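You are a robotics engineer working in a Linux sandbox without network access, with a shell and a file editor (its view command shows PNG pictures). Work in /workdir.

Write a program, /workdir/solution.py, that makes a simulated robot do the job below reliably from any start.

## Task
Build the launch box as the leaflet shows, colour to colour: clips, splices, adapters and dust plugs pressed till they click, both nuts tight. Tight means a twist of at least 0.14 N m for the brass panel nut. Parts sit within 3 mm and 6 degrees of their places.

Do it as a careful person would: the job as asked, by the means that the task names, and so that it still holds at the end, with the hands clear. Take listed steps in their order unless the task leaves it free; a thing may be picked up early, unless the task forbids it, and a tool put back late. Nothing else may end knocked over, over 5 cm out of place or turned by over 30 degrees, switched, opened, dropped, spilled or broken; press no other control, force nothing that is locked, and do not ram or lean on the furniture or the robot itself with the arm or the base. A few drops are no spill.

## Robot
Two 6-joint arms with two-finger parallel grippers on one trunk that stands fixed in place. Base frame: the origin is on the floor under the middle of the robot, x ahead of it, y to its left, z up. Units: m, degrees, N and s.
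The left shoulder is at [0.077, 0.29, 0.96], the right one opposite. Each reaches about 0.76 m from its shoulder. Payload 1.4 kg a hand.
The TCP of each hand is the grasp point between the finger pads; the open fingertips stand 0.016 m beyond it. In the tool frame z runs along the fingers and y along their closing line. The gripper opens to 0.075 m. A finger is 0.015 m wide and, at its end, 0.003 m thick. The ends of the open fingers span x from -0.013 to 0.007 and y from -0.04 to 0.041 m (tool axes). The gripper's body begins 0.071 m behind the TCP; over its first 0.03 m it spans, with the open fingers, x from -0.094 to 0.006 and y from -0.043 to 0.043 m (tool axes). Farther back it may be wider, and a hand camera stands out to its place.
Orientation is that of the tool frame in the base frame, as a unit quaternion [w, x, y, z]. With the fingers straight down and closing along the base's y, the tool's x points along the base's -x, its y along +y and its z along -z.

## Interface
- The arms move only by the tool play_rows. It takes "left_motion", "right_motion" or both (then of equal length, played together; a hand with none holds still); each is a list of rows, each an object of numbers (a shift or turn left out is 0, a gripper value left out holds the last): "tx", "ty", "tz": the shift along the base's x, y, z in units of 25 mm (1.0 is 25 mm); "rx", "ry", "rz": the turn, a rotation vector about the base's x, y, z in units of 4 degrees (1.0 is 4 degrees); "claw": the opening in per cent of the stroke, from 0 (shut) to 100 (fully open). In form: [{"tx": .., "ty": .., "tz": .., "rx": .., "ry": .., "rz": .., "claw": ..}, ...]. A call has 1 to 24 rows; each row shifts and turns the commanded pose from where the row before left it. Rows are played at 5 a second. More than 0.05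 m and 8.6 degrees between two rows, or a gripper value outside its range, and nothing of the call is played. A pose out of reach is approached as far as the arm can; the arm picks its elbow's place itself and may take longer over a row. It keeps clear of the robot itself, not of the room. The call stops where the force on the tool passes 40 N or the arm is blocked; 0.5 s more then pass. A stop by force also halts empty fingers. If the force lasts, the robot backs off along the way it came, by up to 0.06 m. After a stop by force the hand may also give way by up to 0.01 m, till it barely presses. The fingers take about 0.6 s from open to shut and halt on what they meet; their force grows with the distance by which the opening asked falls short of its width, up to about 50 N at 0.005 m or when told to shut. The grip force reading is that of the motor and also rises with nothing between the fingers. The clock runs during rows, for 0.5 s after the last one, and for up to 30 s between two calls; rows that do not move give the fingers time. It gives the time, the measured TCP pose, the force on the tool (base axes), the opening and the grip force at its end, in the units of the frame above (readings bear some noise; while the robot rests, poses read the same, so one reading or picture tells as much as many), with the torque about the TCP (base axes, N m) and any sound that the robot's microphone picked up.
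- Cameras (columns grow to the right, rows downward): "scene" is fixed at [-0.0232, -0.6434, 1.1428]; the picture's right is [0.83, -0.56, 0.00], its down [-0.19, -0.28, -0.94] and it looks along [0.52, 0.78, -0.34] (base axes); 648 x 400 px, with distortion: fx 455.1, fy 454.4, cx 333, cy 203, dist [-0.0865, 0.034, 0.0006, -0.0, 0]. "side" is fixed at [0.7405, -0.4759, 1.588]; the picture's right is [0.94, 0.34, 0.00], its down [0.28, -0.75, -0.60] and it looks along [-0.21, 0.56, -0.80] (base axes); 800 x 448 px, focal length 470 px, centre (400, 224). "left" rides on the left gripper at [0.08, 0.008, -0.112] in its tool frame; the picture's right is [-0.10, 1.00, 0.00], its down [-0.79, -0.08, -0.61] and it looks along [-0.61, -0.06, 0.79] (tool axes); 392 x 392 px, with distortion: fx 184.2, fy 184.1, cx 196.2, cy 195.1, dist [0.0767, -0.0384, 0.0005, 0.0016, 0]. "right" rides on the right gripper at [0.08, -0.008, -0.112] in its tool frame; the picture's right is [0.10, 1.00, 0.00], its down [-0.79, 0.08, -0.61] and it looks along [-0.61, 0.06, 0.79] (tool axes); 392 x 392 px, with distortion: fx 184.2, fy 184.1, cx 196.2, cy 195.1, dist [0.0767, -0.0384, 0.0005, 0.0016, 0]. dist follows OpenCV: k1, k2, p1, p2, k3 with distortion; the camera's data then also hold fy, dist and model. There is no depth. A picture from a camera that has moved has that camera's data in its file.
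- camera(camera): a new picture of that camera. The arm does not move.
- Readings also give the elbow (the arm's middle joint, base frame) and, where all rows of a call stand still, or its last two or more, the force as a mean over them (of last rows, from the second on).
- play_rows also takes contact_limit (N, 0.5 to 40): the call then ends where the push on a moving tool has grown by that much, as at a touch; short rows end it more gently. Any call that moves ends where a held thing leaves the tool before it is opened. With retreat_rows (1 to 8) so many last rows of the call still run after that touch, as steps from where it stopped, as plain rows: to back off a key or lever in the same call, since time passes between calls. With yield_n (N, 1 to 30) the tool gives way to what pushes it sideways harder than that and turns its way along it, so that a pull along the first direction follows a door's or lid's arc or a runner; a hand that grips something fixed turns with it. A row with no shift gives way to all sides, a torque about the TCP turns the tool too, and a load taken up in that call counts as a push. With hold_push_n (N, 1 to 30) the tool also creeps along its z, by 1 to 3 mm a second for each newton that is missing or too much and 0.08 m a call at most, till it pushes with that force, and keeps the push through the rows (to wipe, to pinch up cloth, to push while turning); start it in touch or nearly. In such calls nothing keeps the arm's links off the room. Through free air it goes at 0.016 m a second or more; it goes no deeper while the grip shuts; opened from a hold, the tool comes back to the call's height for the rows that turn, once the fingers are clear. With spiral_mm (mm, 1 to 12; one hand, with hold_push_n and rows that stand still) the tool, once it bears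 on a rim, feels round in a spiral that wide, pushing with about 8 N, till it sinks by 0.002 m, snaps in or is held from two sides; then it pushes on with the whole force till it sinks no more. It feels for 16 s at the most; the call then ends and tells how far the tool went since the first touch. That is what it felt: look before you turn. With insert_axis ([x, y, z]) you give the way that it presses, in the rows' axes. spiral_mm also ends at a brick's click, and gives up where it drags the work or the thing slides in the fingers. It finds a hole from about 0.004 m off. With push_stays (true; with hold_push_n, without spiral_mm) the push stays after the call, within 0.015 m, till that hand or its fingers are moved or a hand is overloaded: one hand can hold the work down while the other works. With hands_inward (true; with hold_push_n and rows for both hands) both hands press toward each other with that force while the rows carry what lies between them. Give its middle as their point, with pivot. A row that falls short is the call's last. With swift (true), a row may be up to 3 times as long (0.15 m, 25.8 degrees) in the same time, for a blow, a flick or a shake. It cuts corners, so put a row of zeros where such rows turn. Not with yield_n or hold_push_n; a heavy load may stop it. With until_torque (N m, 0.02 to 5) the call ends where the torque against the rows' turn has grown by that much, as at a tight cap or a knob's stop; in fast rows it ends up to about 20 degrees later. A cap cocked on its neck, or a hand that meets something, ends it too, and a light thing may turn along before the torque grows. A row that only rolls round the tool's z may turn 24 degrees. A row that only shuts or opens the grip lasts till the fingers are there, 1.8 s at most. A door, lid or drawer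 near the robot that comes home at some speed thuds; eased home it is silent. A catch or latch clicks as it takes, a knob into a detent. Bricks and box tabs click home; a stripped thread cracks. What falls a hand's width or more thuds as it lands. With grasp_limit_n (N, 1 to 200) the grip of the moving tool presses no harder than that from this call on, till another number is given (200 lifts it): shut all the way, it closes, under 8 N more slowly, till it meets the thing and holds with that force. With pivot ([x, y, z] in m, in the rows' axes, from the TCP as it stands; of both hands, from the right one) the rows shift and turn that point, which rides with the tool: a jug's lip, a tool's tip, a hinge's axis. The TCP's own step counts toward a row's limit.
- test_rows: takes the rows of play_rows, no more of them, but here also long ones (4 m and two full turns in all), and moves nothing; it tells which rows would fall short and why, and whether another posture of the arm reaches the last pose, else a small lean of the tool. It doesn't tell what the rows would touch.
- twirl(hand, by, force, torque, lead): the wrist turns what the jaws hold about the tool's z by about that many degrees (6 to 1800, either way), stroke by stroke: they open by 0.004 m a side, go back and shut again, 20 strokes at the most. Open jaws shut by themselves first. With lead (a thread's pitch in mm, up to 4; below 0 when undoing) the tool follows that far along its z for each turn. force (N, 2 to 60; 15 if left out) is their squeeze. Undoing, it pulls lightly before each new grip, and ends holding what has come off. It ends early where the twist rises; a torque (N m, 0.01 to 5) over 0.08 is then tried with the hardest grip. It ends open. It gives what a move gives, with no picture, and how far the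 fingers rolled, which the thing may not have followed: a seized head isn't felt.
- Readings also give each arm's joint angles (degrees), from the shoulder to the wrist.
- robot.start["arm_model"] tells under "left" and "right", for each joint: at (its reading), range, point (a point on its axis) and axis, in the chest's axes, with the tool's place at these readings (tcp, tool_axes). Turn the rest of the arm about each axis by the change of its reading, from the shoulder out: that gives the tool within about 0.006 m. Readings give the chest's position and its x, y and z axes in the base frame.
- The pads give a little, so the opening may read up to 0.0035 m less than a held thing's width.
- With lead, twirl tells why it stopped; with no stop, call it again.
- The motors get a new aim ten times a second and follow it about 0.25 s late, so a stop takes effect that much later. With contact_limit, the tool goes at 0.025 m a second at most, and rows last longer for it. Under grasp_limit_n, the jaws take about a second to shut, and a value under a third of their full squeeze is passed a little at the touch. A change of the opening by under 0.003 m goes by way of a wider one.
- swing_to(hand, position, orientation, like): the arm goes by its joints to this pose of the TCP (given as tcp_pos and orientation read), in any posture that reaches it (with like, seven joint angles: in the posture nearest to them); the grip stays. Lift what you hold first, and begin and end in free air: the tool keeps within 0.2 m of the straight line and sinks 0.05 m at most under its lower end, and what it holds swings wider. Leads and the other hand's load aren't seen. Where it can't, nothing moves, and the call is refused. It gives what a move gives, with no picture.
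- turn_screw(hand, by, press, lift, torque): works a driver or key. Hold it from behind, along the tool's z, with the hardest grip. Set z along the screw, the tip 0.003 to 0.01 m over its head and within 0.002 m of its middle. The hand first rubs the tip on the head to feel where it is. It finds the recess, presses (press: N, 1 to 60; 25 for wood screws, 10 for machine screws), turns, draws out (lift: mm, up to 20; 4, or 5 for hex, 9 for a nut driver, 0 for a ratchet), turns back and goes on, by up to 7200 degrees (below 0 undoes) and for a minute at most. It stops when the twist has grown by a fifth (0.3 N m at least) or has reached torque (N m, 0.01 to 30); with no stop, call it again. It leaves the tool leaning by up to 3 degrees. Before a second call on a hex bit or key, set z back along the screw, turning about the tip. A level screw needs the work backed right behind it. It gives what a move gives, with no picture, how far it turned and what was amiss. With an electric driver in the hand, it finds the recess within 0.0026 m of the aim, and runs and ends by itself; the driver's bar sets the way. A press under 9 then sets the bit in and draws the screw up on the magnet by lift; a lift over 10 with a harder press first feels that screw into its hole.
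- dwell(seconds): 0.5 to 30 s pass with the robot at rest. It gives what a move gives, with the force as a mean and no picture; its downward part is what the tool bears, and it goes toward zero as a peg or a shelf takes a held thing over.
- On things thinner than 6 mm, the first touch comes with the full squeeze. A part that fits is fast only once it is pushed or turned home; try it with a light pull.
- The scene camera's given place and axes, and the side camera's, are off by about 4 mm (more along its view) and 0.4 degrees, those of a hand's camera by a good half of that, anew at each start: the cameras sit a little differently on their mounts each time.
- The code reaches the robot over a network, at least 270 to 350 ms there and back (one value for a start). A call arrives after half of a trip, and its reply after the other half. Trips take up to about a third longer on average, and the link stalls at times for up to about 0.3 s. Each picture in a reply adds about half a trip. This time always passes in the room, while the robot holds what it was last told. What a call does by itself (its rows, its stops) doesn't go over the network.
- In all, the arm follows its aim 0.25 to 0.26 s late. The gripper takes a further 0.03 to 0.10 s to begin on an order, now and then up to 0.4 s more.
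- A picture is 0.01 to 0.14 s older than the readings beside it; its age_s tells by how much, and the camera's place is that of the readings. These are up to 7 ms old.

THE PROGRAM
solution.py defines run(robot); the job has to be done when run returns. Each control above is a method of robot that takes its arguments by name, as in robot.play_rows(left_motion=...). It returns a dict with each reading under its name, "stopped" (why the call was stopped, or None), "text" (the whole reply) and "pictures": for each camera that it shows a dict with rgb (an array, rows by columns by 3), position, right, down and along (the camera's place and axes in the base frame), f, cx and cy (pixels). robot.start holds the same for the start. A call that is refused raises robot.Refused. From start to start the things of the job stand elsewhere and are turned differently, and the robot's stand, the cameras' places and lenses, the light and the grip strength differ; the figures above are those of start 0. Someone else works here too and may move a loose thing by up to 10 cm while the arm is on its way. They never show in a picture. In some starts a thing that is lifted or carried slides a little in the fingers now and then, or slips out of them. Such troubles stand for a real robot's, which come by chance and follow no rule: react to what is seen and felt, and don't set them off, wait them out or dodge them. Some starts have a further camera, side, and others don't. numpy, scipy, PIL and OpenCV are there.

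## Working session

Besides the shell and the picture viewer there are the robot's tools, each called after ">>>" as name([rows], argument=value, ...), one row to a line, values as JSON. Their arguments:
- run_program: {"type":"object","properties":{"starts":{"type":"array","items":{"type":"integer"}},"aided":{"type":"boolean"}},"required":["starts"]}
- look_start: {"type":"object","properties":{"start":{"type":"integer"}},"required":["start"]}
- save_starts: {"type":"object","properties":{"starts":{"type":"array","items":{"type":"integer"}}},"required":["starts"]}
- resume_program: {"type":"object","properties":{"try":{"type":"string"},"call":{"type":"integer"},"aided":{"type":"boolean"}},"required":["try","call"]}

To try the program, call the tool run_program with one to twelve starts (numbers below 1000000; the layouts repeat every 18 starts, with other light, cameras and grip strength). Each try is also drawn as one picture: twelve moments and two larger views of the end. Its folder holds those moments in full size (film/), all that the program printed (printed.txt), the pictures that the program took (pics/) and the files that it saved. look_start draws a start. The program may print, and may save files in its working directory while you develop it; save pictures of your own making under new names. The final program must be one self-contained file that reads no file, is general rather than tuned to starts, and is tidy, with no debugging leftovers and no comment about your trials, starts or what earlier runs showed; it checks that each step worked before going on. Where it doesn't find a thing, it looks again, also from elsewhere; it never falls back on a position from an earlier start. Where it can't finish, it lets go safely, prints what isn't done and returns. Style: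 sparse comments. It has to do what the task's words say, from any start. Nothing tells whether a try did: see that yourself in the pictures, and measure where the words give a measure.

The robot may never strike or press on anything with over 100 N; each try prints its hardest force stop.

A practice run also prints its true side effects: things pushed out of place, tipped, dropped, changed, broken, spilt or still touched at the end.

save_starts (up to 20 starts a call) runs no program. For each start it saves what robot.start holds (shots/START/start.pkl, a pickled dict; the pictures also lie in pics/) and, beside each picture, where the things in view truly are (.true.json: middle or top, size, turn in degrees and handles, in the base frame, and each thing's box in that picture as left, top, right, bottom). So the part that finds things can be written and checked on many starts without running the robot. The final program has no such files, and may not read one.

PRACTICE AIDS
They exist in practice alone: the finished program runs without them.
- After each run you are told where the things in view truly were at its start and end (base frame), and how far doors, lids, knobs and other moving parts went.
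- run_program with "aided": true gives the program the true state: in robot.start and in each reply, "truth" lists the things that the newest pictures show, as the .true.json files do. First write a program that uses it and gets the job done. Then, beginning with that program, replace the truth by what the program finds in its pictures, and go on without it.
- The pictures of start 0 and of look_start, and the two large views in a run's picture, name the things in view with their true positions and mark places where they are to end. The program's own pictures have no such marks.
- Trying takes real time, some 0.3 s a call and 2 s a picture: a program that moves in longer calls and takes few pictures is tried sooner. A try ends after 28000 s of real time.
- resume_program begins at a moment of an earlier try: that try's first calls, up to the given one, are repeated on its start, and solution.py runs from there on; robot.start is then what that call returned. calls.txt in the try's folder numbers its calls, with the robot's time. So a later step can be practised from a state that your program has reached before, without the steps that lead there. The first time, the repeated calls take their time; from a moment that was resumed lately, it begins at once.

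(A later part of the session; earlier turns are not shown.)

```bash
cd /workdir; cat src/d_world.py
```

```text
# ---------------------------------------------------------------- what stands where

FREE = np.eye(6)
CASE, PANEL = Model(case_solids()), Model(panel_solids())
SHUT_CASE = Model(case_solids(), raised(panel_solids(), LEDGE))
SEATED_PANEL = Model(panel_solids(), raised(case_solids(), -LEDGE))
FORM = dict(SHAPE, case=CASE, panel=PANEL)
KINDS = {RED: ['clip'], ORANGE: ['spool'], PURPLE: ['splice'], WARM: ['spool', 'nut', 'adapter', 'plug'],
         GREEN: ['adapter', 'plug'], TEAL: ['adapter', 'plug'], BLUE: ['adapter', 'plug']}
AREA = dict(spool=2500e-6, clip=500e-6, splice=300e-6, nut=470e-6, adapter=400e-6, plug=200e-6)
BRASS_SATURATION = 0.44
TRAY_FLOOR = 6 * MM
CELL = 0.005
CELLS = np.stack(np.meshgrid(np.arange(0.24, 0.88, CELL), np.arange(-0.52, 0.78, CELL), TABLE), -1)[:, :, 0]


class Thing:
    """A part, the case, the panel or a fixture. Its pose is kept relative to the thing or arm that it is on."""

    def __init__(self, kind, hue=None, T=None, form=None):
        self.kind, self.hue, self.local, self.own_form = kind, hue, T, form
        self.on = self.taken = None
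        self.blobs, self.failed = [], []
        self.known = False

    @property
    def form(self):
        return self.own_form or FORM[self.kind]

    @property
    def held(self):
        return isinstance(self.on, Arm)

    @property
    def T(self):
        return self.local if self.on is None else (self.on.tool if self.held else self.on.T) @ self.local

    @property
    def centre(self):
        return apply(self.T, self.form.middle)

    @property
    def hull(self):
        return apply(self.T, self.form.hull)

    @property
    def lift(self):
        return self.hull[:, 2].min() - TABLE

    @property
    def girth(self):
        return norm((self.hull - self.centre)[:, :2], axis=1).max()

    def spacing(self, X):
        """How far points are from the thing's footprint."""
        if self.kind in SHAPE:
            return norm(X[..., :2] - self.centre[:2], axis=-1) - self.girth
        d = abs(apply(inv(self.T), X)[..., :2]) - self.form.size[:2] / 2
        return norm(np.maximum(d, 0), axis=-1) + np.minimum(d.max(-1), 0)

    def put(self, T):
        if isinstance(self.on, Thing):
            self.on.put(T @ inv(self.local))
        else:
            self.local = inv(self.on.tool) @ T if self.held else T

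    def doubt(self, kind):
        """How unlike that kind the part's blobs are."""
        if self.known:
            return 0.0 if kind == self.kind else np.inf
        area = np.median([b.area(self.centre) for b in self.blobs])
        brass = np.median([b.saturation for b in self.blobs]) > BRASS_SATURATION
        off_colour = self.hue == WARM and kind != 'spool' and brass != (kind == 'nut')
        return 3 * abs(np.log(area / AREA[kind])) + off_colour + 1 / len(self.blobs)

    def sighted(self, blob, height):
        self.blobs.append(blob)
        centre = triangulate(self.blobs, height)
        self.local = pose(p=centre - self.form.middle)
        self.kind = min(KINDS[self.hue], key=self.doubt)
        self.local = pose(p=centre - self.form.middle)


def triangulate(blobs, height, weight=0.03):
    across = [np.eye(3) - np.outer(b.ray, b.ray) for b in blobs]
    return np.linalg.solve(sum(across) + weight * np.outer(UP, UP),
                           sum(A @ b.eye for A, b in zip(across, blobs)) + weight * height * UP)


def rests(kind, leaning):
    """The orientations in which a part can come to rest, each with the turns to try and a handicap."""
    shape, full = SHAPE[kind], rad(np.arange(0, 360, 22.5))
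    turns = full[:1] if shape.lathed else full[:8]
    if leaning:
        slants = [rot_y(rad(a)) @ rot_z(rad(b)) for a in (35, 130) for b in ([0] if shape.lathed else [0, 90])]
        return [(R, full, 1.5) for R in slants] + [(np.eye(3), turns, 1.4)]
    overturned = [(rot_x(np.pi), turns, 1.35)] if kind in ('nut', 'clip', 'splice') else []
    return [(np.eye(3), turns, 1.0)] + [(R, full, 1.15) for R in shape.sides()] + overturned


def fixture(X):
    """A tray or the leaflet as a box round its outline X. Only the leaflet's near side lies on the table."""
    leaflet = X[:, 0].max() > 0.8

    def bulk(R):
        return (X @ R)[:, 0].mean() - (X @ R)[:, 0].min() if leaflet else np.ptp(X @ R, axis=0)[:2].prod()

    R = min((rot_z(a) for a in rad(range(-45, 45))), key=bulk)
    low, high = (X @ R).min(0), (X @ R).max(0)
    dx, dy, _ = (high - low) / MM + 4
    solids = [box(0, 0, 0, 50, dx, dy)] if leaflet else [box(0, 0, 0, 6, dx, dy), box(0, 0, 0, 15, dx - 16, dy - 16)]
    return Thing('leaflet' if leaflet else 'tray', T=pose(R, R @ (low + high) / 2), form=Solids(solids))


def clearance(X, thing, cap):
    near = X[norm(X - thing.centre, axis=1) < thing.form.radius + cap]
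    return min(cap, thing.form.distances(apply(inv(thing.T), near)).min()) if len(near) else cap


class Bench:
    """All that is known of the table top."""

    def __init__(self):
        self.case, self.panel = Thing('case'), Thing('panel')
        self.parts, self.fixtures, self.reserved, self.strays = [], [], [], []
        self.edges = None

    @property
    def frames(self):
        return [t for t in (self.case, self.panel) if t.local is not None]

    @property
    def things(self):
        return self.frames + self.parts + self.fixtures

    @property
    def loose(self):
        return [p for p in self.parts if p.on is None]

    @property
    def shut(self):
        return self.panel.on is self.case

    def model(self, frame):
        return frame.form if not self.shut else SHUT_CASE if frame is self.case else SEATED_PANEL

    def on_show(self):
        """The held part and those fitted parts that the panel does not cover."""
        return [p for p in self.parts if p.on and (not self.shut or p.kind in ('nut', 'adapter', 'plug'))]

    def first_hit(self, eye, rays):
        """How far each ray goes before it meets case or panel."""
        return np.min([np.full(len(rays), np.inf)] + [
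            f.form.cast(apply(inv(f.T), eye), rays @ f.T[:3, :3])[0] for f in self.frames], axis=0)

    def open_to(self, eye, X, margin):
        return self.first_hit(eye, unit(X - eye)) > norm(X - eye, axis=1) - margin

    def in_plain_sight(self, eye, centre, radius):
        return self.open_to(eye, centre + radius * np.r_[[[0, 0, 0]], FREE[:2, :3], -FREE[:2, :3]], radius).all()

    # ------------------------------------------------------------ case and panel

    def marks(self, frame):
        if frame is self.panel:
            return [(CLASS[k], c) for _, c, _, k in PANEL.paint]
        wound = {p.hue for p in self.parts if p.on is self.case and p.kind == 'spool'}
        return [(CLASS[k], np.array([x, y, 30 if CLASS[k] in wound else 9]) * MM) for k, (x, y) in HUBS.items()]

    def guesses(self, view, frame):
        """Poses of the frame that put its coloured marks on blobs."""
        marks, z = self.marks(frame), TABLE if frame.local is None else frame.T[2, 3]
        blobs = {hue: view.blobs(hue)[:6] for hue, _ in marks}
        out = []
        for (hue_a, a), (hue_b, b) in itertools.combinations(marks, 2):
            for A, B in itertools.product(blobs[hue_a], blobs[hue_b]):
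                A, B = A.at_height(z + a[2]), B.at_height(z + b[2])
                if norm(b - a) > 0.07 and abs(norm((B - A)[:2]) / norm((b - a)[:2]) - 1) < 0.16:
                    R = rot_z(bearing(B - A) - bearing(b - a))
                    T = pose(R, (A + B) / 2 - R @ (a + b) / 2)
                    uv = np.int32(np.clip(view.pixel(apply(T, [c for _, c in marks])) + 0.5, 0, view.size - 1))
                    hits = np.mean(view.colours[uv[:, 1], uv[:, 0]] == [hue for hue, _ in marks])
                    if hits >= 0.5 or frame is self.case:
                        out.append((hits, T))
        return [T for _, T in sorted(out, key=lambda o: -o[0])[:4]]

    def spot(self, view, frame, spread, least=130, search=True):
        """The frame's pose in the camera's frame, the share of its edges met, and the information on it."""
        model, camera = self.model(frame), inv(view.T)
        pieces = [apply(p.T, np.vstack(rings(s))) for p in self.on_show() for s in p.form.solids]
        if frame is self.case and not self.shut and self.panel.local is not None and self.panel.lift > 0.02:
            pieces.append(self.panel.hull)
        view.hidden = view.hand | view.covered(pieces, 3)
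        fits = [(None, 0.0, None)]
        if frame.local is not None:
            fits.append(fit_edges(view, model, camera @ frame.T, (6, 4, 2.5, 2), spread, least))
        if search and fits[-1][1] < 0.75 and not (self.shut and frame is self.case):
            for T, turn in itertools.product(self.guesses(view, frame), rad([0, -7, 7])):
                if fits[-1][1] < 0.75:
                    fits.append(fit_edges(view, model, camera @ T @ pose(rot_z(turn)), (9, 6, 4, 2.5, 2),
                                          np.maximum(spread, [0.02, 0.02, 0, 0, 0, 0.1]), max(least, 130)))
        return max(fits, key=lambda f: f[1])

    def track(self, view, frame, **options):
        """Updates where the frame stands; returns its pose as this view has it, or None."""
        M, score, _ = self.spot(view, frame, [5 * MM, 5 * MM, 1.5 * MM, rad(0.4), rad(0.4), rad(2)], **options)
        if score < 0.58:
            return None
        T = view.T @ M
        frame.put(flat(T[0, 3], T[1, 3], yaw_of(T), TABLE if frame.local is None else frame.T[2, 3]))
        return T

    def calibrate(self, view):
        """Feeds the view's sightings of case and panel to the rig; tells whether one was taken."""
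        rig, taken = view.arm.rig, False
        for frame in (self.case, self.panel):
            M, score, information = self.spot(view, frame, [0.02] * 3 + [0.08] * 3)
            if score < 0.62 or norm(M[:3, 3]) > 0.42:
                continue
            T = view.T @ M
            fits = frame.local is not None and rig.update(view, frame.kind, M, information)
            if not fits and (frame.local is None or score > 0.7 and norm(gap(frame.T, T)[:2]) > 0.015):
                rig.reset(frame.kind, T)
                fits = rig.update(view, frame.kind, M, information)
            if fits:
                frame.put(rig.place(frame.kind))
                view.arm.locate(view)
                taken = True
        return taken

    # ------------------------------------------------------------ the table

    def chart(self, views):
        """Finds the table's extent and the white things on it: trays and the leaflet."""
        seen, tint, white = np.zeros((3,) + CELLS.shape[:2])
        for view in views:
            uv = view.pixel(CELLS)
            view.hidden = view.hand | view.covered([t.hull for t in self.frames], 3)
            shown = view.shows(uv) & (norm(CELLS - view.T[:3, 3], axis=-1) < 0.45)
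            shown &= (CELLS - view.T[:3, 3]) @ view.T[:3, 2] > 0.05
            uv = np.int32(uv[shown] + 0.5)
            rgb = cv2.blur(view.balanced, (3, 3))[uv[:, 1], uv[:, 0]]
            light, saturation = rgb.mean(1), hue_saturation(rgb)[1]
            seen[shown] += 1
            tint[shown] += (rgb[:, 2] - rgb[:, 0]) / (light + 6)
            white[shown] += (saturation < 0.25) & (light > 1.5 * np.percentile(np.r_[light[saturation < 0.2], 100], 35))
        tint = np.ma.array(tint / np.maximum(seen, 1), mask=seen == 0)
        x, y = CELLS[0, :, 0], CELLS[:, 0, 1]
        ahead, across = np.ma.median(tint[abs(y - 0.1) < 0.4], 0), np.ma.median(tint[:, abs(x - 0.55) < 0.18], 1)
        near, left = (np.where((p - np.ma.median(ahead)).filled(1) > 0.06, 1, -1) for p in (ahead, across[::-1]))
        self.edges = np.array([x[np.cumsum(near).argmax()], y[::-1][np.cumsum(left).argmax()]])
        self.fixtures = []
        white = cv2.morphologyEx(np.uint8((white > 0.5 * seen) & (self.from_edge(CELLS) > 0)), cv2.MORPH_CLOSE, np.ones((3, 3)))
        for contour in cv2.findContours(white, cv2.RETR_EXTERNAL, cv2.CHAIN_APPROX_NONE)[0]:
            if cv2.contourArea(contour) * CELL ** 2 > 0.002:
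                self.fixtures.append(fixture(CELLS[contour[:, 0, 1], contour[:, 0, 0]]))

    def from_edge(self, X):
        return np.minimum(X[..., 0] - self.edges[0], self.edges[1] - X[..., 1])

    # ------------------------------------------------------------ small parts

    def paint(self, view, hue, but=None):
        """Where this colour shows without there being a loose part."""
        pieces = [p.hull for p in self.on_show() if p.hue == hue and p is not but]
        for frame in self.frames:
            marks = frame.form.paint[:1] if self.shut and frame is self.case else frame.form.paint
            pieces += [apply(frame.T, np.vstack(rings(s))) for s in marks if CLASS[s[3]] == hue]
        return view.covered(pieces, 4)

    def height_for(self, blob):
        """The likely height of a blob's middle."""
        on_panel = self.shut and self.case.spacing(blob.at_height(TABLE + 0.06)) < 0
        return TABLE + (0.06 if on_panel else 0.01)

    def in_print(self, X):
        return any(t.kind == 'leaflet' and t.spacing(X) < -4 * MM for t in self.fixtures)

    def notice(self, view):
        """Adds the loose parts that the view shows and forgets those that it shows to be gone."""
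        eye = view.T[:3, 3]
        for hue in HUES:
            loose, met = [p for p in self.loose if p.hue == hue], []
            paint = self.paint(view, hue)
            for blob in view.blobs(hue, paint):
                part = min(loose, key=lambda p: blob.miss(p.centre) - p.form.radius, default=None)
                if part is None or blob.miss(part.centre) > part.form.radius + 7 * MM:
                    X = blob.at_height(self.height_for(blob))
                    plausible = (blob.whole and self.from_edge(X) > 0 and X[0] < 0.8 and X[1] > -0.55 and norm(X - eye) < 0.42
                                 and 90e-6 < blob.area(X) < 5000e-6 and not self.in_print(X)
                                 and not any(k == hue and blob.miss(Y) < 0.012 for k, Y in self.strays))
                    if not plausible:
                        continue
                    part = Thing(KINDS[hue][0], hue)
                    loose.append(part)
                    self.parts.append(part)
                if part not in met and not part.known and blob.whole:
                    part.sighted(blob, self.height_for(blob))
                met.append(part)
            for part in loose:
                if self.in_print(part.centre) or part not in met and self.surely_gone(view, part, paint):
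                    self.parts.remove(part)

    def surely_gone(self, view, part, paint):
        eye, place = view.T[:3, 3], view.covered([part.hull], 2)
        screen = view.covered([t.hull for t in self.things if t.held], 3)
        return (norm(part.centre - eye) < 0.34 and view.shows(view.pixel(part.hull), 6).all() and place.any()
                and not (view.hand | screen | paint | (view.colours > 0))[place].any()
                and self.in_plain_sight(eye, part.centre, 6 * MM))

    def blob_of(self, view, part):
        centre, radius = part.centre, part.form.radius
        near = [b for b in view.blobs(part.hue, self.paint(view, part.hue, part)) if b.miss(centre) < radius + 7 * MM]
        return max(near, key=lambda b: b.angle * np.exp(-(b.miss(centre) / radius) ** 2), default=None)

    def patch(self, view, part, centre, radius):
        eye, screened = view.T[:3, 3], view.fingers.copy()
        if not self.in_plain_sight(eye, centre, radius):
            v, u = np.nonzero(view.covered([centre + radius * np.r_[np.eye(3), -np.eye(3)] * 1.8]))
            near = self.first_hit(eye, view.rays(np.c_[u, v]) @ view.T[:3, :3].T) < norm(centre - eye) - radius
            screened[v[near], u[near]] = True
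        others = [p.hull for p in self.loose if p.hue == part.hue and p is not part]
        return Patch(view, part.hue, centre, radius, screened, self.paint(view, part.hue, part) | view.covered(others, 3))

    def identify(self, part, views):
        """Finds a part's kind and pose from two views; False if they show no such part."""
        blobs = [self.blob_of(view, part) for view in views]
        if None in blobs:
            return False
        X = triangulate(blobs, part.centre[2], 0.003)
        if max(b.miss(X) for b in blobs) > 5 * MM:
            return False
        big = np.mean([b.area(X) for b in blobs]) > 1000e-6
        kinds = KINDS[part.hue]
        if part.hue == WARM:
            brass = np.mean([b.saturation for b in blobs]) > BRASS_SATURATION
            kinds = ['spool'] if big else ['nut'] if brass else ['adapter', 'plug']
        patches = [self.patch(view, part, X, max(SHAPE[k].radius for k in kinds) + 3 * MM) for view in views]
        fits = []
        for leaning, kind in itertools.product((False, True), kinds):
            if leaning and (big or min(f[0] for f in fits) < 0.05):
                break
            shape, freedom = SHAPE[kind], list(range(6)) if leaning else [0, 1, 2, 5]
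            for R, turns, handicap in rests(kind, leaning):
                trials = [pose(rot_z(a) @ R, X - rot_z(a) @ R @ shape.middle) for a in turns]
                T = min(trials, key=lambda T: sum(np.sum(p.misfit(shape, T) ** 2) for p in patches))
                T, cost = fit_part(shape, patches, T, FREE[freedom], np.repeat([0.01, 0.5], 3)[freedom], 4 + 3 * leaning)
                fits.append((cost * handicap, kind, T))
        cost, kind, T = min(fits, key=lambda f: f[0])
        if cost > 0.35:
            return False
        part.kind, part.local, part.known = kind, T, True
        self.ground(part)
        return True

    def ground(self, part):
        """Sets a part down on the table or on a tray unless something else may bear it."""
        under = [t for t in self.things if t is not part and t.spacing(part.centre) < 3 * MM]
        on_tray = any(t.kind == 'tray' and t.spacing(part.centre) < -6 * MM for t in under)
        floor = TRAY_FLOOR if on_tray else 0.0
        if not under or part.lift < floor + 2.5 * MM:
            part.put(shifted(part.T, UP * (floor - part.lift)))

    def refit(self, view, part, rise=0.3, turns=(UP,)):
        """Corrects a part's pose across the line of sight; rise weighs height against place. False: not there."""
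        blob = self.blob_of(view, part)
        if blob is None:
            return False
        T, ray = part.T, unit(part.centre - view.T[:3, 3])
        side = unit(np.cross(UP, ray))
        ways = np.array([side, unit(np.cross(ray, side) * [1, 1, rise ** 2])])
        if blob.whole and blob.miss(part.centre) > 4 * MM + 0.1 * part.form.radius:
            steps = np.linalg.solve(np.column_stack([*ways, -blob.ray]), blob.eye - part.centre)
            T = shifted(T, steps[:2] @ ways)
        turns = [a for a in turns if not part.form.lathed or abs(a @ T[:3, 2]) < 0.9]
        freedom = [np.r_[w, 0, 0, 0] for w in ways] + [np.r_[0, 0, 0, a] for a in turns]
        patch = self.patch(view, part, apply(T, part.form.middle), part.form.radius + 4 * MM)
        T, cost = fit_part(part.form, [patch], T, freedom, [0.01] * 2 + [0.2] * len(turns))
        if cost < 0.3:
            part.put(T)
        return cost < 0.3
```

```bash
cd /workdir; cat src/e_plan.py
```

```text
# ---------------------------------------------------------------- where to look from and how to get there

def viewpoints(bench, arm, target, distances, unlike=None):
    """Poses from which the hand camera sees the target clear of the hand, the best first."""
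    ahead, options = bearing(target - arm.base), []
    for turn, pitch, gaze, distance in itertools.product(rad([0, -45, 45, -90, 90]), rad(range(-20, 51, 10)),
                                                         rad([2, 16]), distances):
        R = downward(ahead + turn, pitch)
        sight = R @ [-np.sin(gaze), 0, np.cos(gaze)]
        T = pose(R, target - distance * sight - R @ arm.camera[:3, 3])
        q = inverse(arm.side, T)
        angle = np.pi if unlike is None else norm(aligning(sight, unit(target - unlike.T[:3, 3])))
        if slack(q) > 6 and q[2] > rad(34) and T[2, 3] > TABLE + 0.06 and angle > rad(12):
            cost = distance / 0.05 + (np.arccos(-sight[2]) / rad(22)) ** 2 + abs(q - arm.q).max() / rad(100)
            options.append((cost + max(0.0, 28 - np.degrees(angle)) / 2, T))
    for _, T in sorted(options, key=lambda o: o[0]):
        X = apply(T, hand_points(STROKE))
        if (slack(arm.solve(T)) > 2 and all(clearance(X, t, 0.03) > 0.025 for t in bench.things)
                and bench.in_plain_sight(apply(T, arm.camera[:3, 3]), target, 0.012)):
            yield T


def calibration_poses(arm, target, count, rng):
    """Poses with widely different wrist angles that all show the target."""
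    out = []
    for _ in range(20000):
        R = rot(rad(rng.normal(0, 16, 3)) * [1, 1, 0]) @ downward(rng.uniform(-np.pi, np.pi))
        sight = R @ arm.camera[:3, :3] @ unit(np.array([rng.uniform(-0.5, 0.5), rng.uniform(-0.65, -0.25), 1]))
        T = pose(R, target - rng.uniform(0.2, 0.3) * sight - R @ arm.camera[:3, 3])
        q = inverse(arm.side, T)
        if slack(q) > 10 and q[2] > rad(42) and R[2, 2] < -0.75 and 0.86 < T[2, 3] < 0.97 and 0.3 < T[0, 3] < 0.62:
            out.append((q[5], T))
            if len(out) == 5 * count:
                break
    return [T for _, T in sorted(out, key=lambda o: o[0] * np.sign(0.01 - arm.q[5]))[2::5]]


def outline(thing):
    """Points all over a thing's underside, in its own frame."""
    if thing.kind in SHAPE:
        return thing.form.hull
    x, y = (np.linspace(-s / 2, s / 2, int(s / 0.02) + 2) for s in thing.form.size[:2])
    return np.array(list(itertools.product(x, y, [0.0])))


def route(bench, arm, goal, opening):
    """Joint vectors that lead to the goal over everything on the table."""
    end = arm.solve(goal)
    if slack(end) < 0:
        raise Trouble('a pose is out of reach')
    X = hand_points(opening)[::3]
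    if arm.load:
        X = np.r_[X, apply(arm.load.local, outline(arm.load))]

    def line(a, b):
        return list(np.linspace(a, b, int(abs((b - a) / rad([5, 6, 8, 8, 10, 20])).max()) + 2))

    def farthest(path):
        return max(apply(arm.tool_at(q, 0), X)[:, 0].max() for q in path)

    path = line(arm.q, end)
    if farthest(path) > max(0.67, farthest([arm.q, end]) + 0.01):
        via = np.r_[(arm.q[0] + end[0]) / 2, rad([40, 90, 50]), (arm.q[4:] + end[4:]) / 2]
        path = min(path, line(arm.q, via) + line(via, end)[1:], key=farthest)
    lifts = []
    for q in path:
        Y = apply(arm.tool_at(q, 0), X)
        floor = np.full(len(Y), TABLE + (0.11 if bench.case.local is None else 0.05))
        if bench.case.local is not None and not bench.case.held:
            floor[bench.case.spacing(Y) < 0.035] = TABLE + (0.1 if bench.shut else 0.08)
        lifts.append(max(0.0, (floor + (0.012 if arm.weight else 0) - Y[:, 2]).max()))
    stops = []
    for i, q in enumerate(path):
        lift = max(lifts[max(i - 1, 0):i + 2])
        high = inverse(arm.side, shifted(forward(arm.side, q), UP * lift))
        stops.append(high if slack(high) > 1 else q + FREE[1] * lift / tool_jacobian(arm.side, q)[2, 1])
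    return stops + [end]


# ---------------------------------------------------------------- the leaflet's steps

Step = namedtuple('Step', 'name kind hue frame seat')
# How far above its seat a part first meets it, and how far off it may be then (mm).
ENTRY = dict(spool=26.2, clip=7.8, splice=3, panel=8, nut=5.5, adapter=11, plug=7.6)
PLAY = dict(spool=0.9, clip=1.0, splice=1.5, panel=1.0, nut=1.1, adapter=0.7, plug=0.7)
STROKE_START, STROKE_ANGLE = rad(-97), rad(205)


def leaflet():
    def at(xy, z):
        return pose(p=np.array([*xy, z]) * MM)

    return ([Step(f'{k} spool', 'spool', CLASS[k], 'case', at(xy, 4)) for k, xy in HUBS.items()]
            + [Step(f'clip on the {k} spool', 'clip', RED, 'case', at(xy, 30.5)) for k, xy in HUBS.items()]
            + [Step(f'splice {i + 1}', 'splice', PURPLE, 'case', at(xy, 16.5)) for i, xy in enumerate(CRADLES)]
            + [Step('panel', 'panel', None, 'case', at((0, 0), LEDGE))]
            + [Step(f'nut {i + 1}', 'nut', WARM, 'case', at(xy, 52.5)) for i, xy in enumerate(STUDS)]
            + [Step(f'{k} adapter', 'adapter', CLASS[k], 'panel', at(xy, -9)) for k, xy in PORTS.items()]
            + [Step(f'{k} dust plug', 'plug', CLASS[k], 'panel', at(xy, 9)) for k, xy in PORTS.items()])


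STEPS = leaflet()
PANEL_STEP = next(s for s in STEPS if s.kind == 'panel')


# ---------------------------------------------------------------- grasps and places

# Where the fingertips go (mm), the axis along which they close (None: any), width, length and a cost.
Hold = namedtuple('Hold', 'point axis width length cost')
HOLDS = dict(
    spool=[Hold((0, 0, 16), None, 56, 0, 0)],
    clip=[Hold((0, 0, 3), None, 23.7, 0, 0)],
    nut=[Hold((0, 0, 8), None, 21.2, 0, 0)],
    splice=[Hold((x, 0, 1.5), 1, 6.1, 25, abs(x) / 3) for x in (0, -9, 9)] + [Hold((0, 0, 1.5), 0, 37.8, 6, 3)],
    adapter=[Hold((0, 0, 16), 1, 11.2, 13, 0), Hold((0, 0, 16), 0, 13.1, 11, 1)],
    plug=[Hold((0, 0, 12), 1, 5.7, 11, 0), Hold((0, 0, 12), 0, 11.3, 6, 1.5)],
    panel=[Hold((0, 14, 12), 1, 13.3, 0, 0), Hold((0, 14, 14), 0, 65, 0, 2)],
    case=[Hold((0, y, 32), 1, 3, 0, 0) for y in (-66.5, 66.5)] + [Hold((x, 14, 32), 0, 3, 0, 1) for x in (-101.5, 101.5)])
LYING_HOLD = dict(spool=13, clip=6, nut=12, splice=3, adapter=21, plug=16)
Grasp = namedtuple('Grasp', 'cost tool grip opening width blocker')
Move = namedtuple('Move', 'cost arm grasp goal')


def hand_at(point, yaw, pitch):
    """The tool's pose that has the pads over a point and their lowest corner level with it."""
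    R = downward(yaw, pitch)
    T = pose(R, point - R @ [np.interp(pitch, rad([-25, 0, 45]), [-5 * MM, 0, 6 * MM]), 0, TIP])
    return shifted(T, UP * (point[2] - apply(T, [[-5 * MM, 0, TIP], [6 * MM, 0, TIP]])[:, 2].min()))


def crowding(things, tool, opening):
    """A cost for the hand's nearness to things, and the loose part that is in its way."""
    X = apply(tool, hand_points(opening))
    if X[:, 2].min() < TABLE + 0.5 * MM:
        return np.inf, None
    cost, blocker = 4 * max(0.0, 1 - (X[-len(BODY):, 2].min() - TABLE) / 0.012) ** 2, None
    for thing in things:
        room = clearance(X, thing, 8 * MM)
        cost += 6 * (1 - max(room, 0) / (8 * MM)) ** 2
        if room < 0.5 * MM:
            if thing.on or thing.kind not in SHAPE:
                return np.inf, None
            cost, blocker = cost + 20, thing
    return cost, blocker


def grasps(bench, arm, thing, count, square=False):
    """The cheapest ways to pick a thing up. Square ones close on its faces, a part's with an upright hand."""
    T, small, tilt = thing.T, thing.kind in SHAPE, tilt_of(thing.T)
    pitches = [0] if square and small else rad([0, 10, 20, 28, 36, 43, 48, 53, 57] + [-20, -30, -38] * int(tilt > rad(20)))
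    options = []
    for hold in HOLDS[thing.kind][:1 if square and small else None]:
        point, skews = apply(T, np.array(hold.point) * MM), rad([0, -15, 15, -30, 30] if small and not square else [0])
        if tilt > rad(20):
            point = apply(T, np.array([hold.point[0], 0, LYING_HOLD[thing.kind]]) * MM)
            point[2] = max(point[2] - 4 * MM, TABLE + thing.lift + 1.5 * MM)
        if hold.axis is not None:
            axes = [T[:3, hold.axis]]
        elif np.sin(tilt) > 0.3:
            axes = [unit(np.cross(UP, T[:3, 2]))]
        else:
            axes, skews = [rot_z(bearing(point - arm.base) + a)[:, 1] for a in rad(range(0, 180, 15))], [0]
        for axis, side, skew, pitch in itertools.product(axes, (-1, 1), skews, pitches):
            tool = hand_at(point, bearing(axis) - side * np.pi / 2 + skew, pitch)
            turn = aligning(side * axis, tool[:3, 1])
            cost = hold.cost + (norm(turn) / rad(15)) ** 2 + (pitch / rad(35)) ** 2 + arm.strain(tool)
            cost += 5 * sum(apart(tool, F, 8 * MM, 25) < 1 for F in thing.failed)
            if cost < np.inf and norm(turn) < rad(40):
                span = (hold.width + hold.length * np.sin(norm(turn))) * MM
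                options.append((cost, tool, inv(tool) @ turned(T, turn, point), span, hold.width * MM))
    others = [t for t in bench.things if t is not thing and (t.kind != 'tray' or thing.lift < 3 * MM)]
    out = []
    for cost, tool, grip, span, width in sorted(options, key=lambda o: o[0])[:3 * count]:
        for opening, extra in ((min(span + 0.016, STROKE), 0), (min(span + 0.009, STROKE), 2)):
            near, blocker = crowding(others, tool, opening)
            if near < np.inf and clearance(apply(tool, hand_points(opening)), thing, MM) > 0.5 * MM:
                out.append(Grasp(cost + near + extra, tool, grip, opening, width, blocker))
            if near < 2:
                break
    return sorted(out, key=lambda g: g.cost)[:count]


def pinched(part, tool, grip):
    """A part's pose once the fingers have turned and drawn it into line."""
    T, closing = part.T, tool[:3, 1]
    if not part.form.lathed:
        T = turned(T, aligning(T[:3, :3] @ grip[1, :3], closing), apply(tool, [0, 0, TIP]))
    return shifted(T, closing * (closing @ (tool @ grip - T)[:3, 3]))


def seating(bench, arm, step, grip, width):
    """The cost of the best way round for a part in its seat, and that pose in the seat's frame."""
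    F, thing = getattr(bench, step.frame).T, FORM[step.kind]
    turns = [0] if step.kind == 'panel' else range(0, 360, 10 if thing.lathed else 180)
    fitted = [t for t in bench.frames + bench.on_show() if not t.held and t.kind != step.kind or t.on is bench.panel]
    options = []
    for seat in (step.seat @ pose(rot_z(rad(a))) for a in turns):
        tool = F @ seat @ inv(grip)
        cost = arm.strain(tool) + arm.strain(shifted(tool, UP * (ENTRY[step.kind] * MM + 0.03)))
        if cost < np.inf:
            roll = inverse(arm.side, inv(arm.trunk()) @ tool)[5] - arm.rig.x[5]
            if step.kind == 'nut':
                cost = ((roll - STROKE_START) / rad(5)) ** 2
            else:
                cost += 2 * np.exp(-(roll / rad(35)) ** 2) + norm((apply(tool, arm.camera[:3, 3]) - F[:3, 3])[:2]) / 0.06
            options.append((cost, seat, tool))
    best = np.inf, None
    for cost, seat, tool in sorted(options, key=lambda o: o[0]):
        if cost < best[0]:
            best = min(best, (cost + crowding(fitted, tool, width + 8 * MM)[0], seat), key=lambda o: o[0])
    return best


def direct(bench, arm, thing, step):
    """The best grasp with which the thing can go straight into its seat, or None."""
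    if thing.kind in SHAPE and (tilt_of(thing.T) > rad(6) or thing.lift > 3 * MM):
        return None
    options = grasps(bench, arm, thing, 1 if thing.kind in SHAPE else 20, square=True)
    options = [g._replace(cost=g.cost + seating(bench, arm, step, g.grip, g.width)[0]) for g in options]
    return min((g for g in options if g.cost < np.inf), key=lambda g: g.cost, default=None)


def places(bench, thing, rng, aside):
    """Random places for a thing, as x, y and yaw, with their costs; those of a part are for its middle."""
    base, small, count = shoulder('left'), thing.kind in SHAPE, 4000
    radius, ahead, yaw = rng.uniform([0.33, rad(-65), -np.pi], [0.62, rad(45), np.pi], (count, 3)).T
    if thing is bench.case:
        radius, ahead = rng.uniform([0.37, rad(-35)], [0.44, rad(35)], (count, 2)).T
        yaw = ahead + rng.choice([-0.5, 0.5], count) * np.pi + rng.normal(0, rad(15), count)
    xy = base[:2] + radius[:, None] * np.c_[np.cos(ahead), np.sin(ahead)]

    def laid_out(X):
        Z = (xy @ [1, 1j])[:, None] + np.exp(1j * yaw)[:, None] * (X[:, :2] @ [1, 1j])
        return np.dstack([Z.real, Z.imag, np.full(Z.shape, TABLE)])

    X, girth = (laid_out(np.zeros((1, 3))), thing.girth) if small else (laid_out(outline(thing)), 0.0)
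    cost = np.where(bench.from_edge(X).min(1) < girth + (0.035 if small else 0.012), np.inf, 0.0)
    for other in bench.things + bench.reserved:
        if other is not thing and not other.on:
            room = other.spacing(X).min(1) - girth
            movable = not small and (other.kind in SHAPE or other is bench.panel)
            cost += np.where(room > 0.015, 0, (12 if other is bench.panel else 3) if movable else np.inf)
            cost += np.clip(1 - room / (0.055 if other is bench.case else 0.04), 0, 1) ** 2 * (5 if small else 1.5)
    if thing is bench.case:
        seats = np.array([s.seat[:3, 3] for s in STEPS])
        reach = norm((laid_out(seats) - base)[..., :2], axis=2)
        cost += np.exp((reach.max(1) - 0.445) / 0.008) + np.exp((0.345 - reach.min(1)) / 0.008)
        cost += np.clip(0.22 - xy[:, 1], 0, None) / 0.04
    elif small:
        cost += np.where(radius < 0.45, ((radius - 0.39) / 0.06) ** 2, 8 + 30 * (radius - 0.45))
        cost += 3 * (aside & (xy[:, 1] < 0.35))
    else:
        cost += ((radius - 0.48) / 0.1) ** 2
    order = np.argsort(cost)[:min(np.isfinite(cost).sum(), 1200)]
    return np.c_[xy, yaw][order], cost[order]


def tiltings(thing, grasp):
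    """Turns about the closing line that are worth making before a thing is set down, each with a cost."""
    T, axis = grasp.tool @ grasp.grip, grasp.tool[:3, 1]
    lean = np.arctan2(np.cross(UP, T[:3, 2]) @ axis, T[2, 2])
    if abs(T[:3, 2] @ axis) > 0.5:
        return [(0.0, 30)]
    if abs(lean) < rad(20):
        return [(-lean, 0)]
    foot = abs(np.cross(axis, T[:3, 2]) @ T[:3, :3])[:2] @ thing.form.half[0, :2]
    tipping = min(np.arctan2(foot, thing.form.middle[2]), rad(40))
    out = [(np.sign(lean) * share * tipping - lean, 5 * share ** 2) for share in (0, 0.3, 0.6)]
    return out + [(-np.sign(lean) * rad(75), 15) if abs(lean) > rad(135) else (0.0, 15)]


def prospect(bench, worker, thing, goal):
    """A cost for what remains to be done with a thing once it stands at the goal."""
    kept = thing.local, thing.on
    thing.local, thing.on = goal, None
    if thing.kind in SHAPE:
        thing.local = flat(goal[0, 3], goal[1, 3], yaw_of(goal))
        cost = min([8.0] + [0.5 * g.cost for g in grasps(bench, worker, thing, 1, square=True)])
    else:
        grasp = bench.panel.local is not None and not bench.shut and direct(bench, worker, bench.panel, PANEL_STEP)
        cost = min(0.3 * grasp.cost if grasp else np.inf, 5 if thing is bench.case else 14)
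    thing.local, thing.on = kept
    return cost


def transfer(bench, worker, holds, thing, rng, aside=False):
    """The best Move for a thing, by a random search over holds (an arm and a grasp) and places."""
    spots, costs = places(bench, thing, rng, aside)
    ways = sorted(((g.cost + extra, arm, g, turn, extra < 10) for arm, g in holds for turn, extra in tiltings(thing, g)),
                  key=lambda w: w[0])
    others = [t for t in bench.things if t is not thing and (thing.kind in SHAPE or t.kind not in SHAPE)]
    best, looks = Move(np.inf, None, None, None), 0
    for u, v in rng.random((4000 if ways and len(spots) else 0, 2)):
        cost, arm, grasp, turn, upright = ways[int(len(ways) * u ** 1.5)]
        i = int(len(spots) * v ** 2.5)
        cost += costs[i] * (1 if upright else 0.2)
        if cost >= best.cost or looks > 40:
            continue
        R = rot(grasp.tool[:3, 1] * turn) @ grasp.tool[:3, :3] @ grasp.grip[:3, :3]
        R = rot_z(spots[i, 2] - bearing(R[:, 0] if upright else R[:, 2])) @ R
        goal = pose(R, np.r_[spots[i, :2] - (R @ thing.form.middle)[:2], TABLE - (thing.form.hull @ R[2]).min()])
        drop = max(0.0, TABLE + 0.6 * MM - apply(goal @ inv(grasp.grip), FINGER_PAIR)[:, 2].min())
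        goal = shifted(goal, UP * drop)
        tool = goal @ inv(grasp.grip)
        cost += arm.strain(tool) + drop / MM
        if not upright:
            home = arm.base - goal[:3, 3]
            cost += (wrap(spots[i, 2] - bearing(home)) / rad(30)) ** 2 + ((norm(home[:2]) - 0.46) / 0.06) ** 2
        if cost < best.cost:
            cost += arm.strain(shifted(tool, UP * 0.04)) + crowding(others, tool, grasp.width + 0.012)[0]
        if cost < best.cost and upright:
            cost, looks = cost + prospect(bench, worker, thing, goal), looks + 1
        if cost < best.cost:
            best = Move(cost, arm, grasp, goal)
    if best.arm is None:
        raise Trouble(f'no way to move the {thing.kind}')
    return best


def next_offset(tried, play):
    """The offset most likely to find a hole that was missed at those tried (mm)."""
    grid = np.mgrid[-3:3.1:0.25, -3:3.1:0.25].reshape(2, -1).T
    belief = (1 + norm(grid, axis=1) ** 2 / 2) ** -2.5
    for miss in tried:
        belief *= 1 - 0.9 * np.exp(-(norm(grid - miss, axis=1) / play) ** 4)
    return grid[np.argmax(np.exp(-(norm(grid[:, None] - grid, axis=2) / play) ** 2) @ belief)]
```

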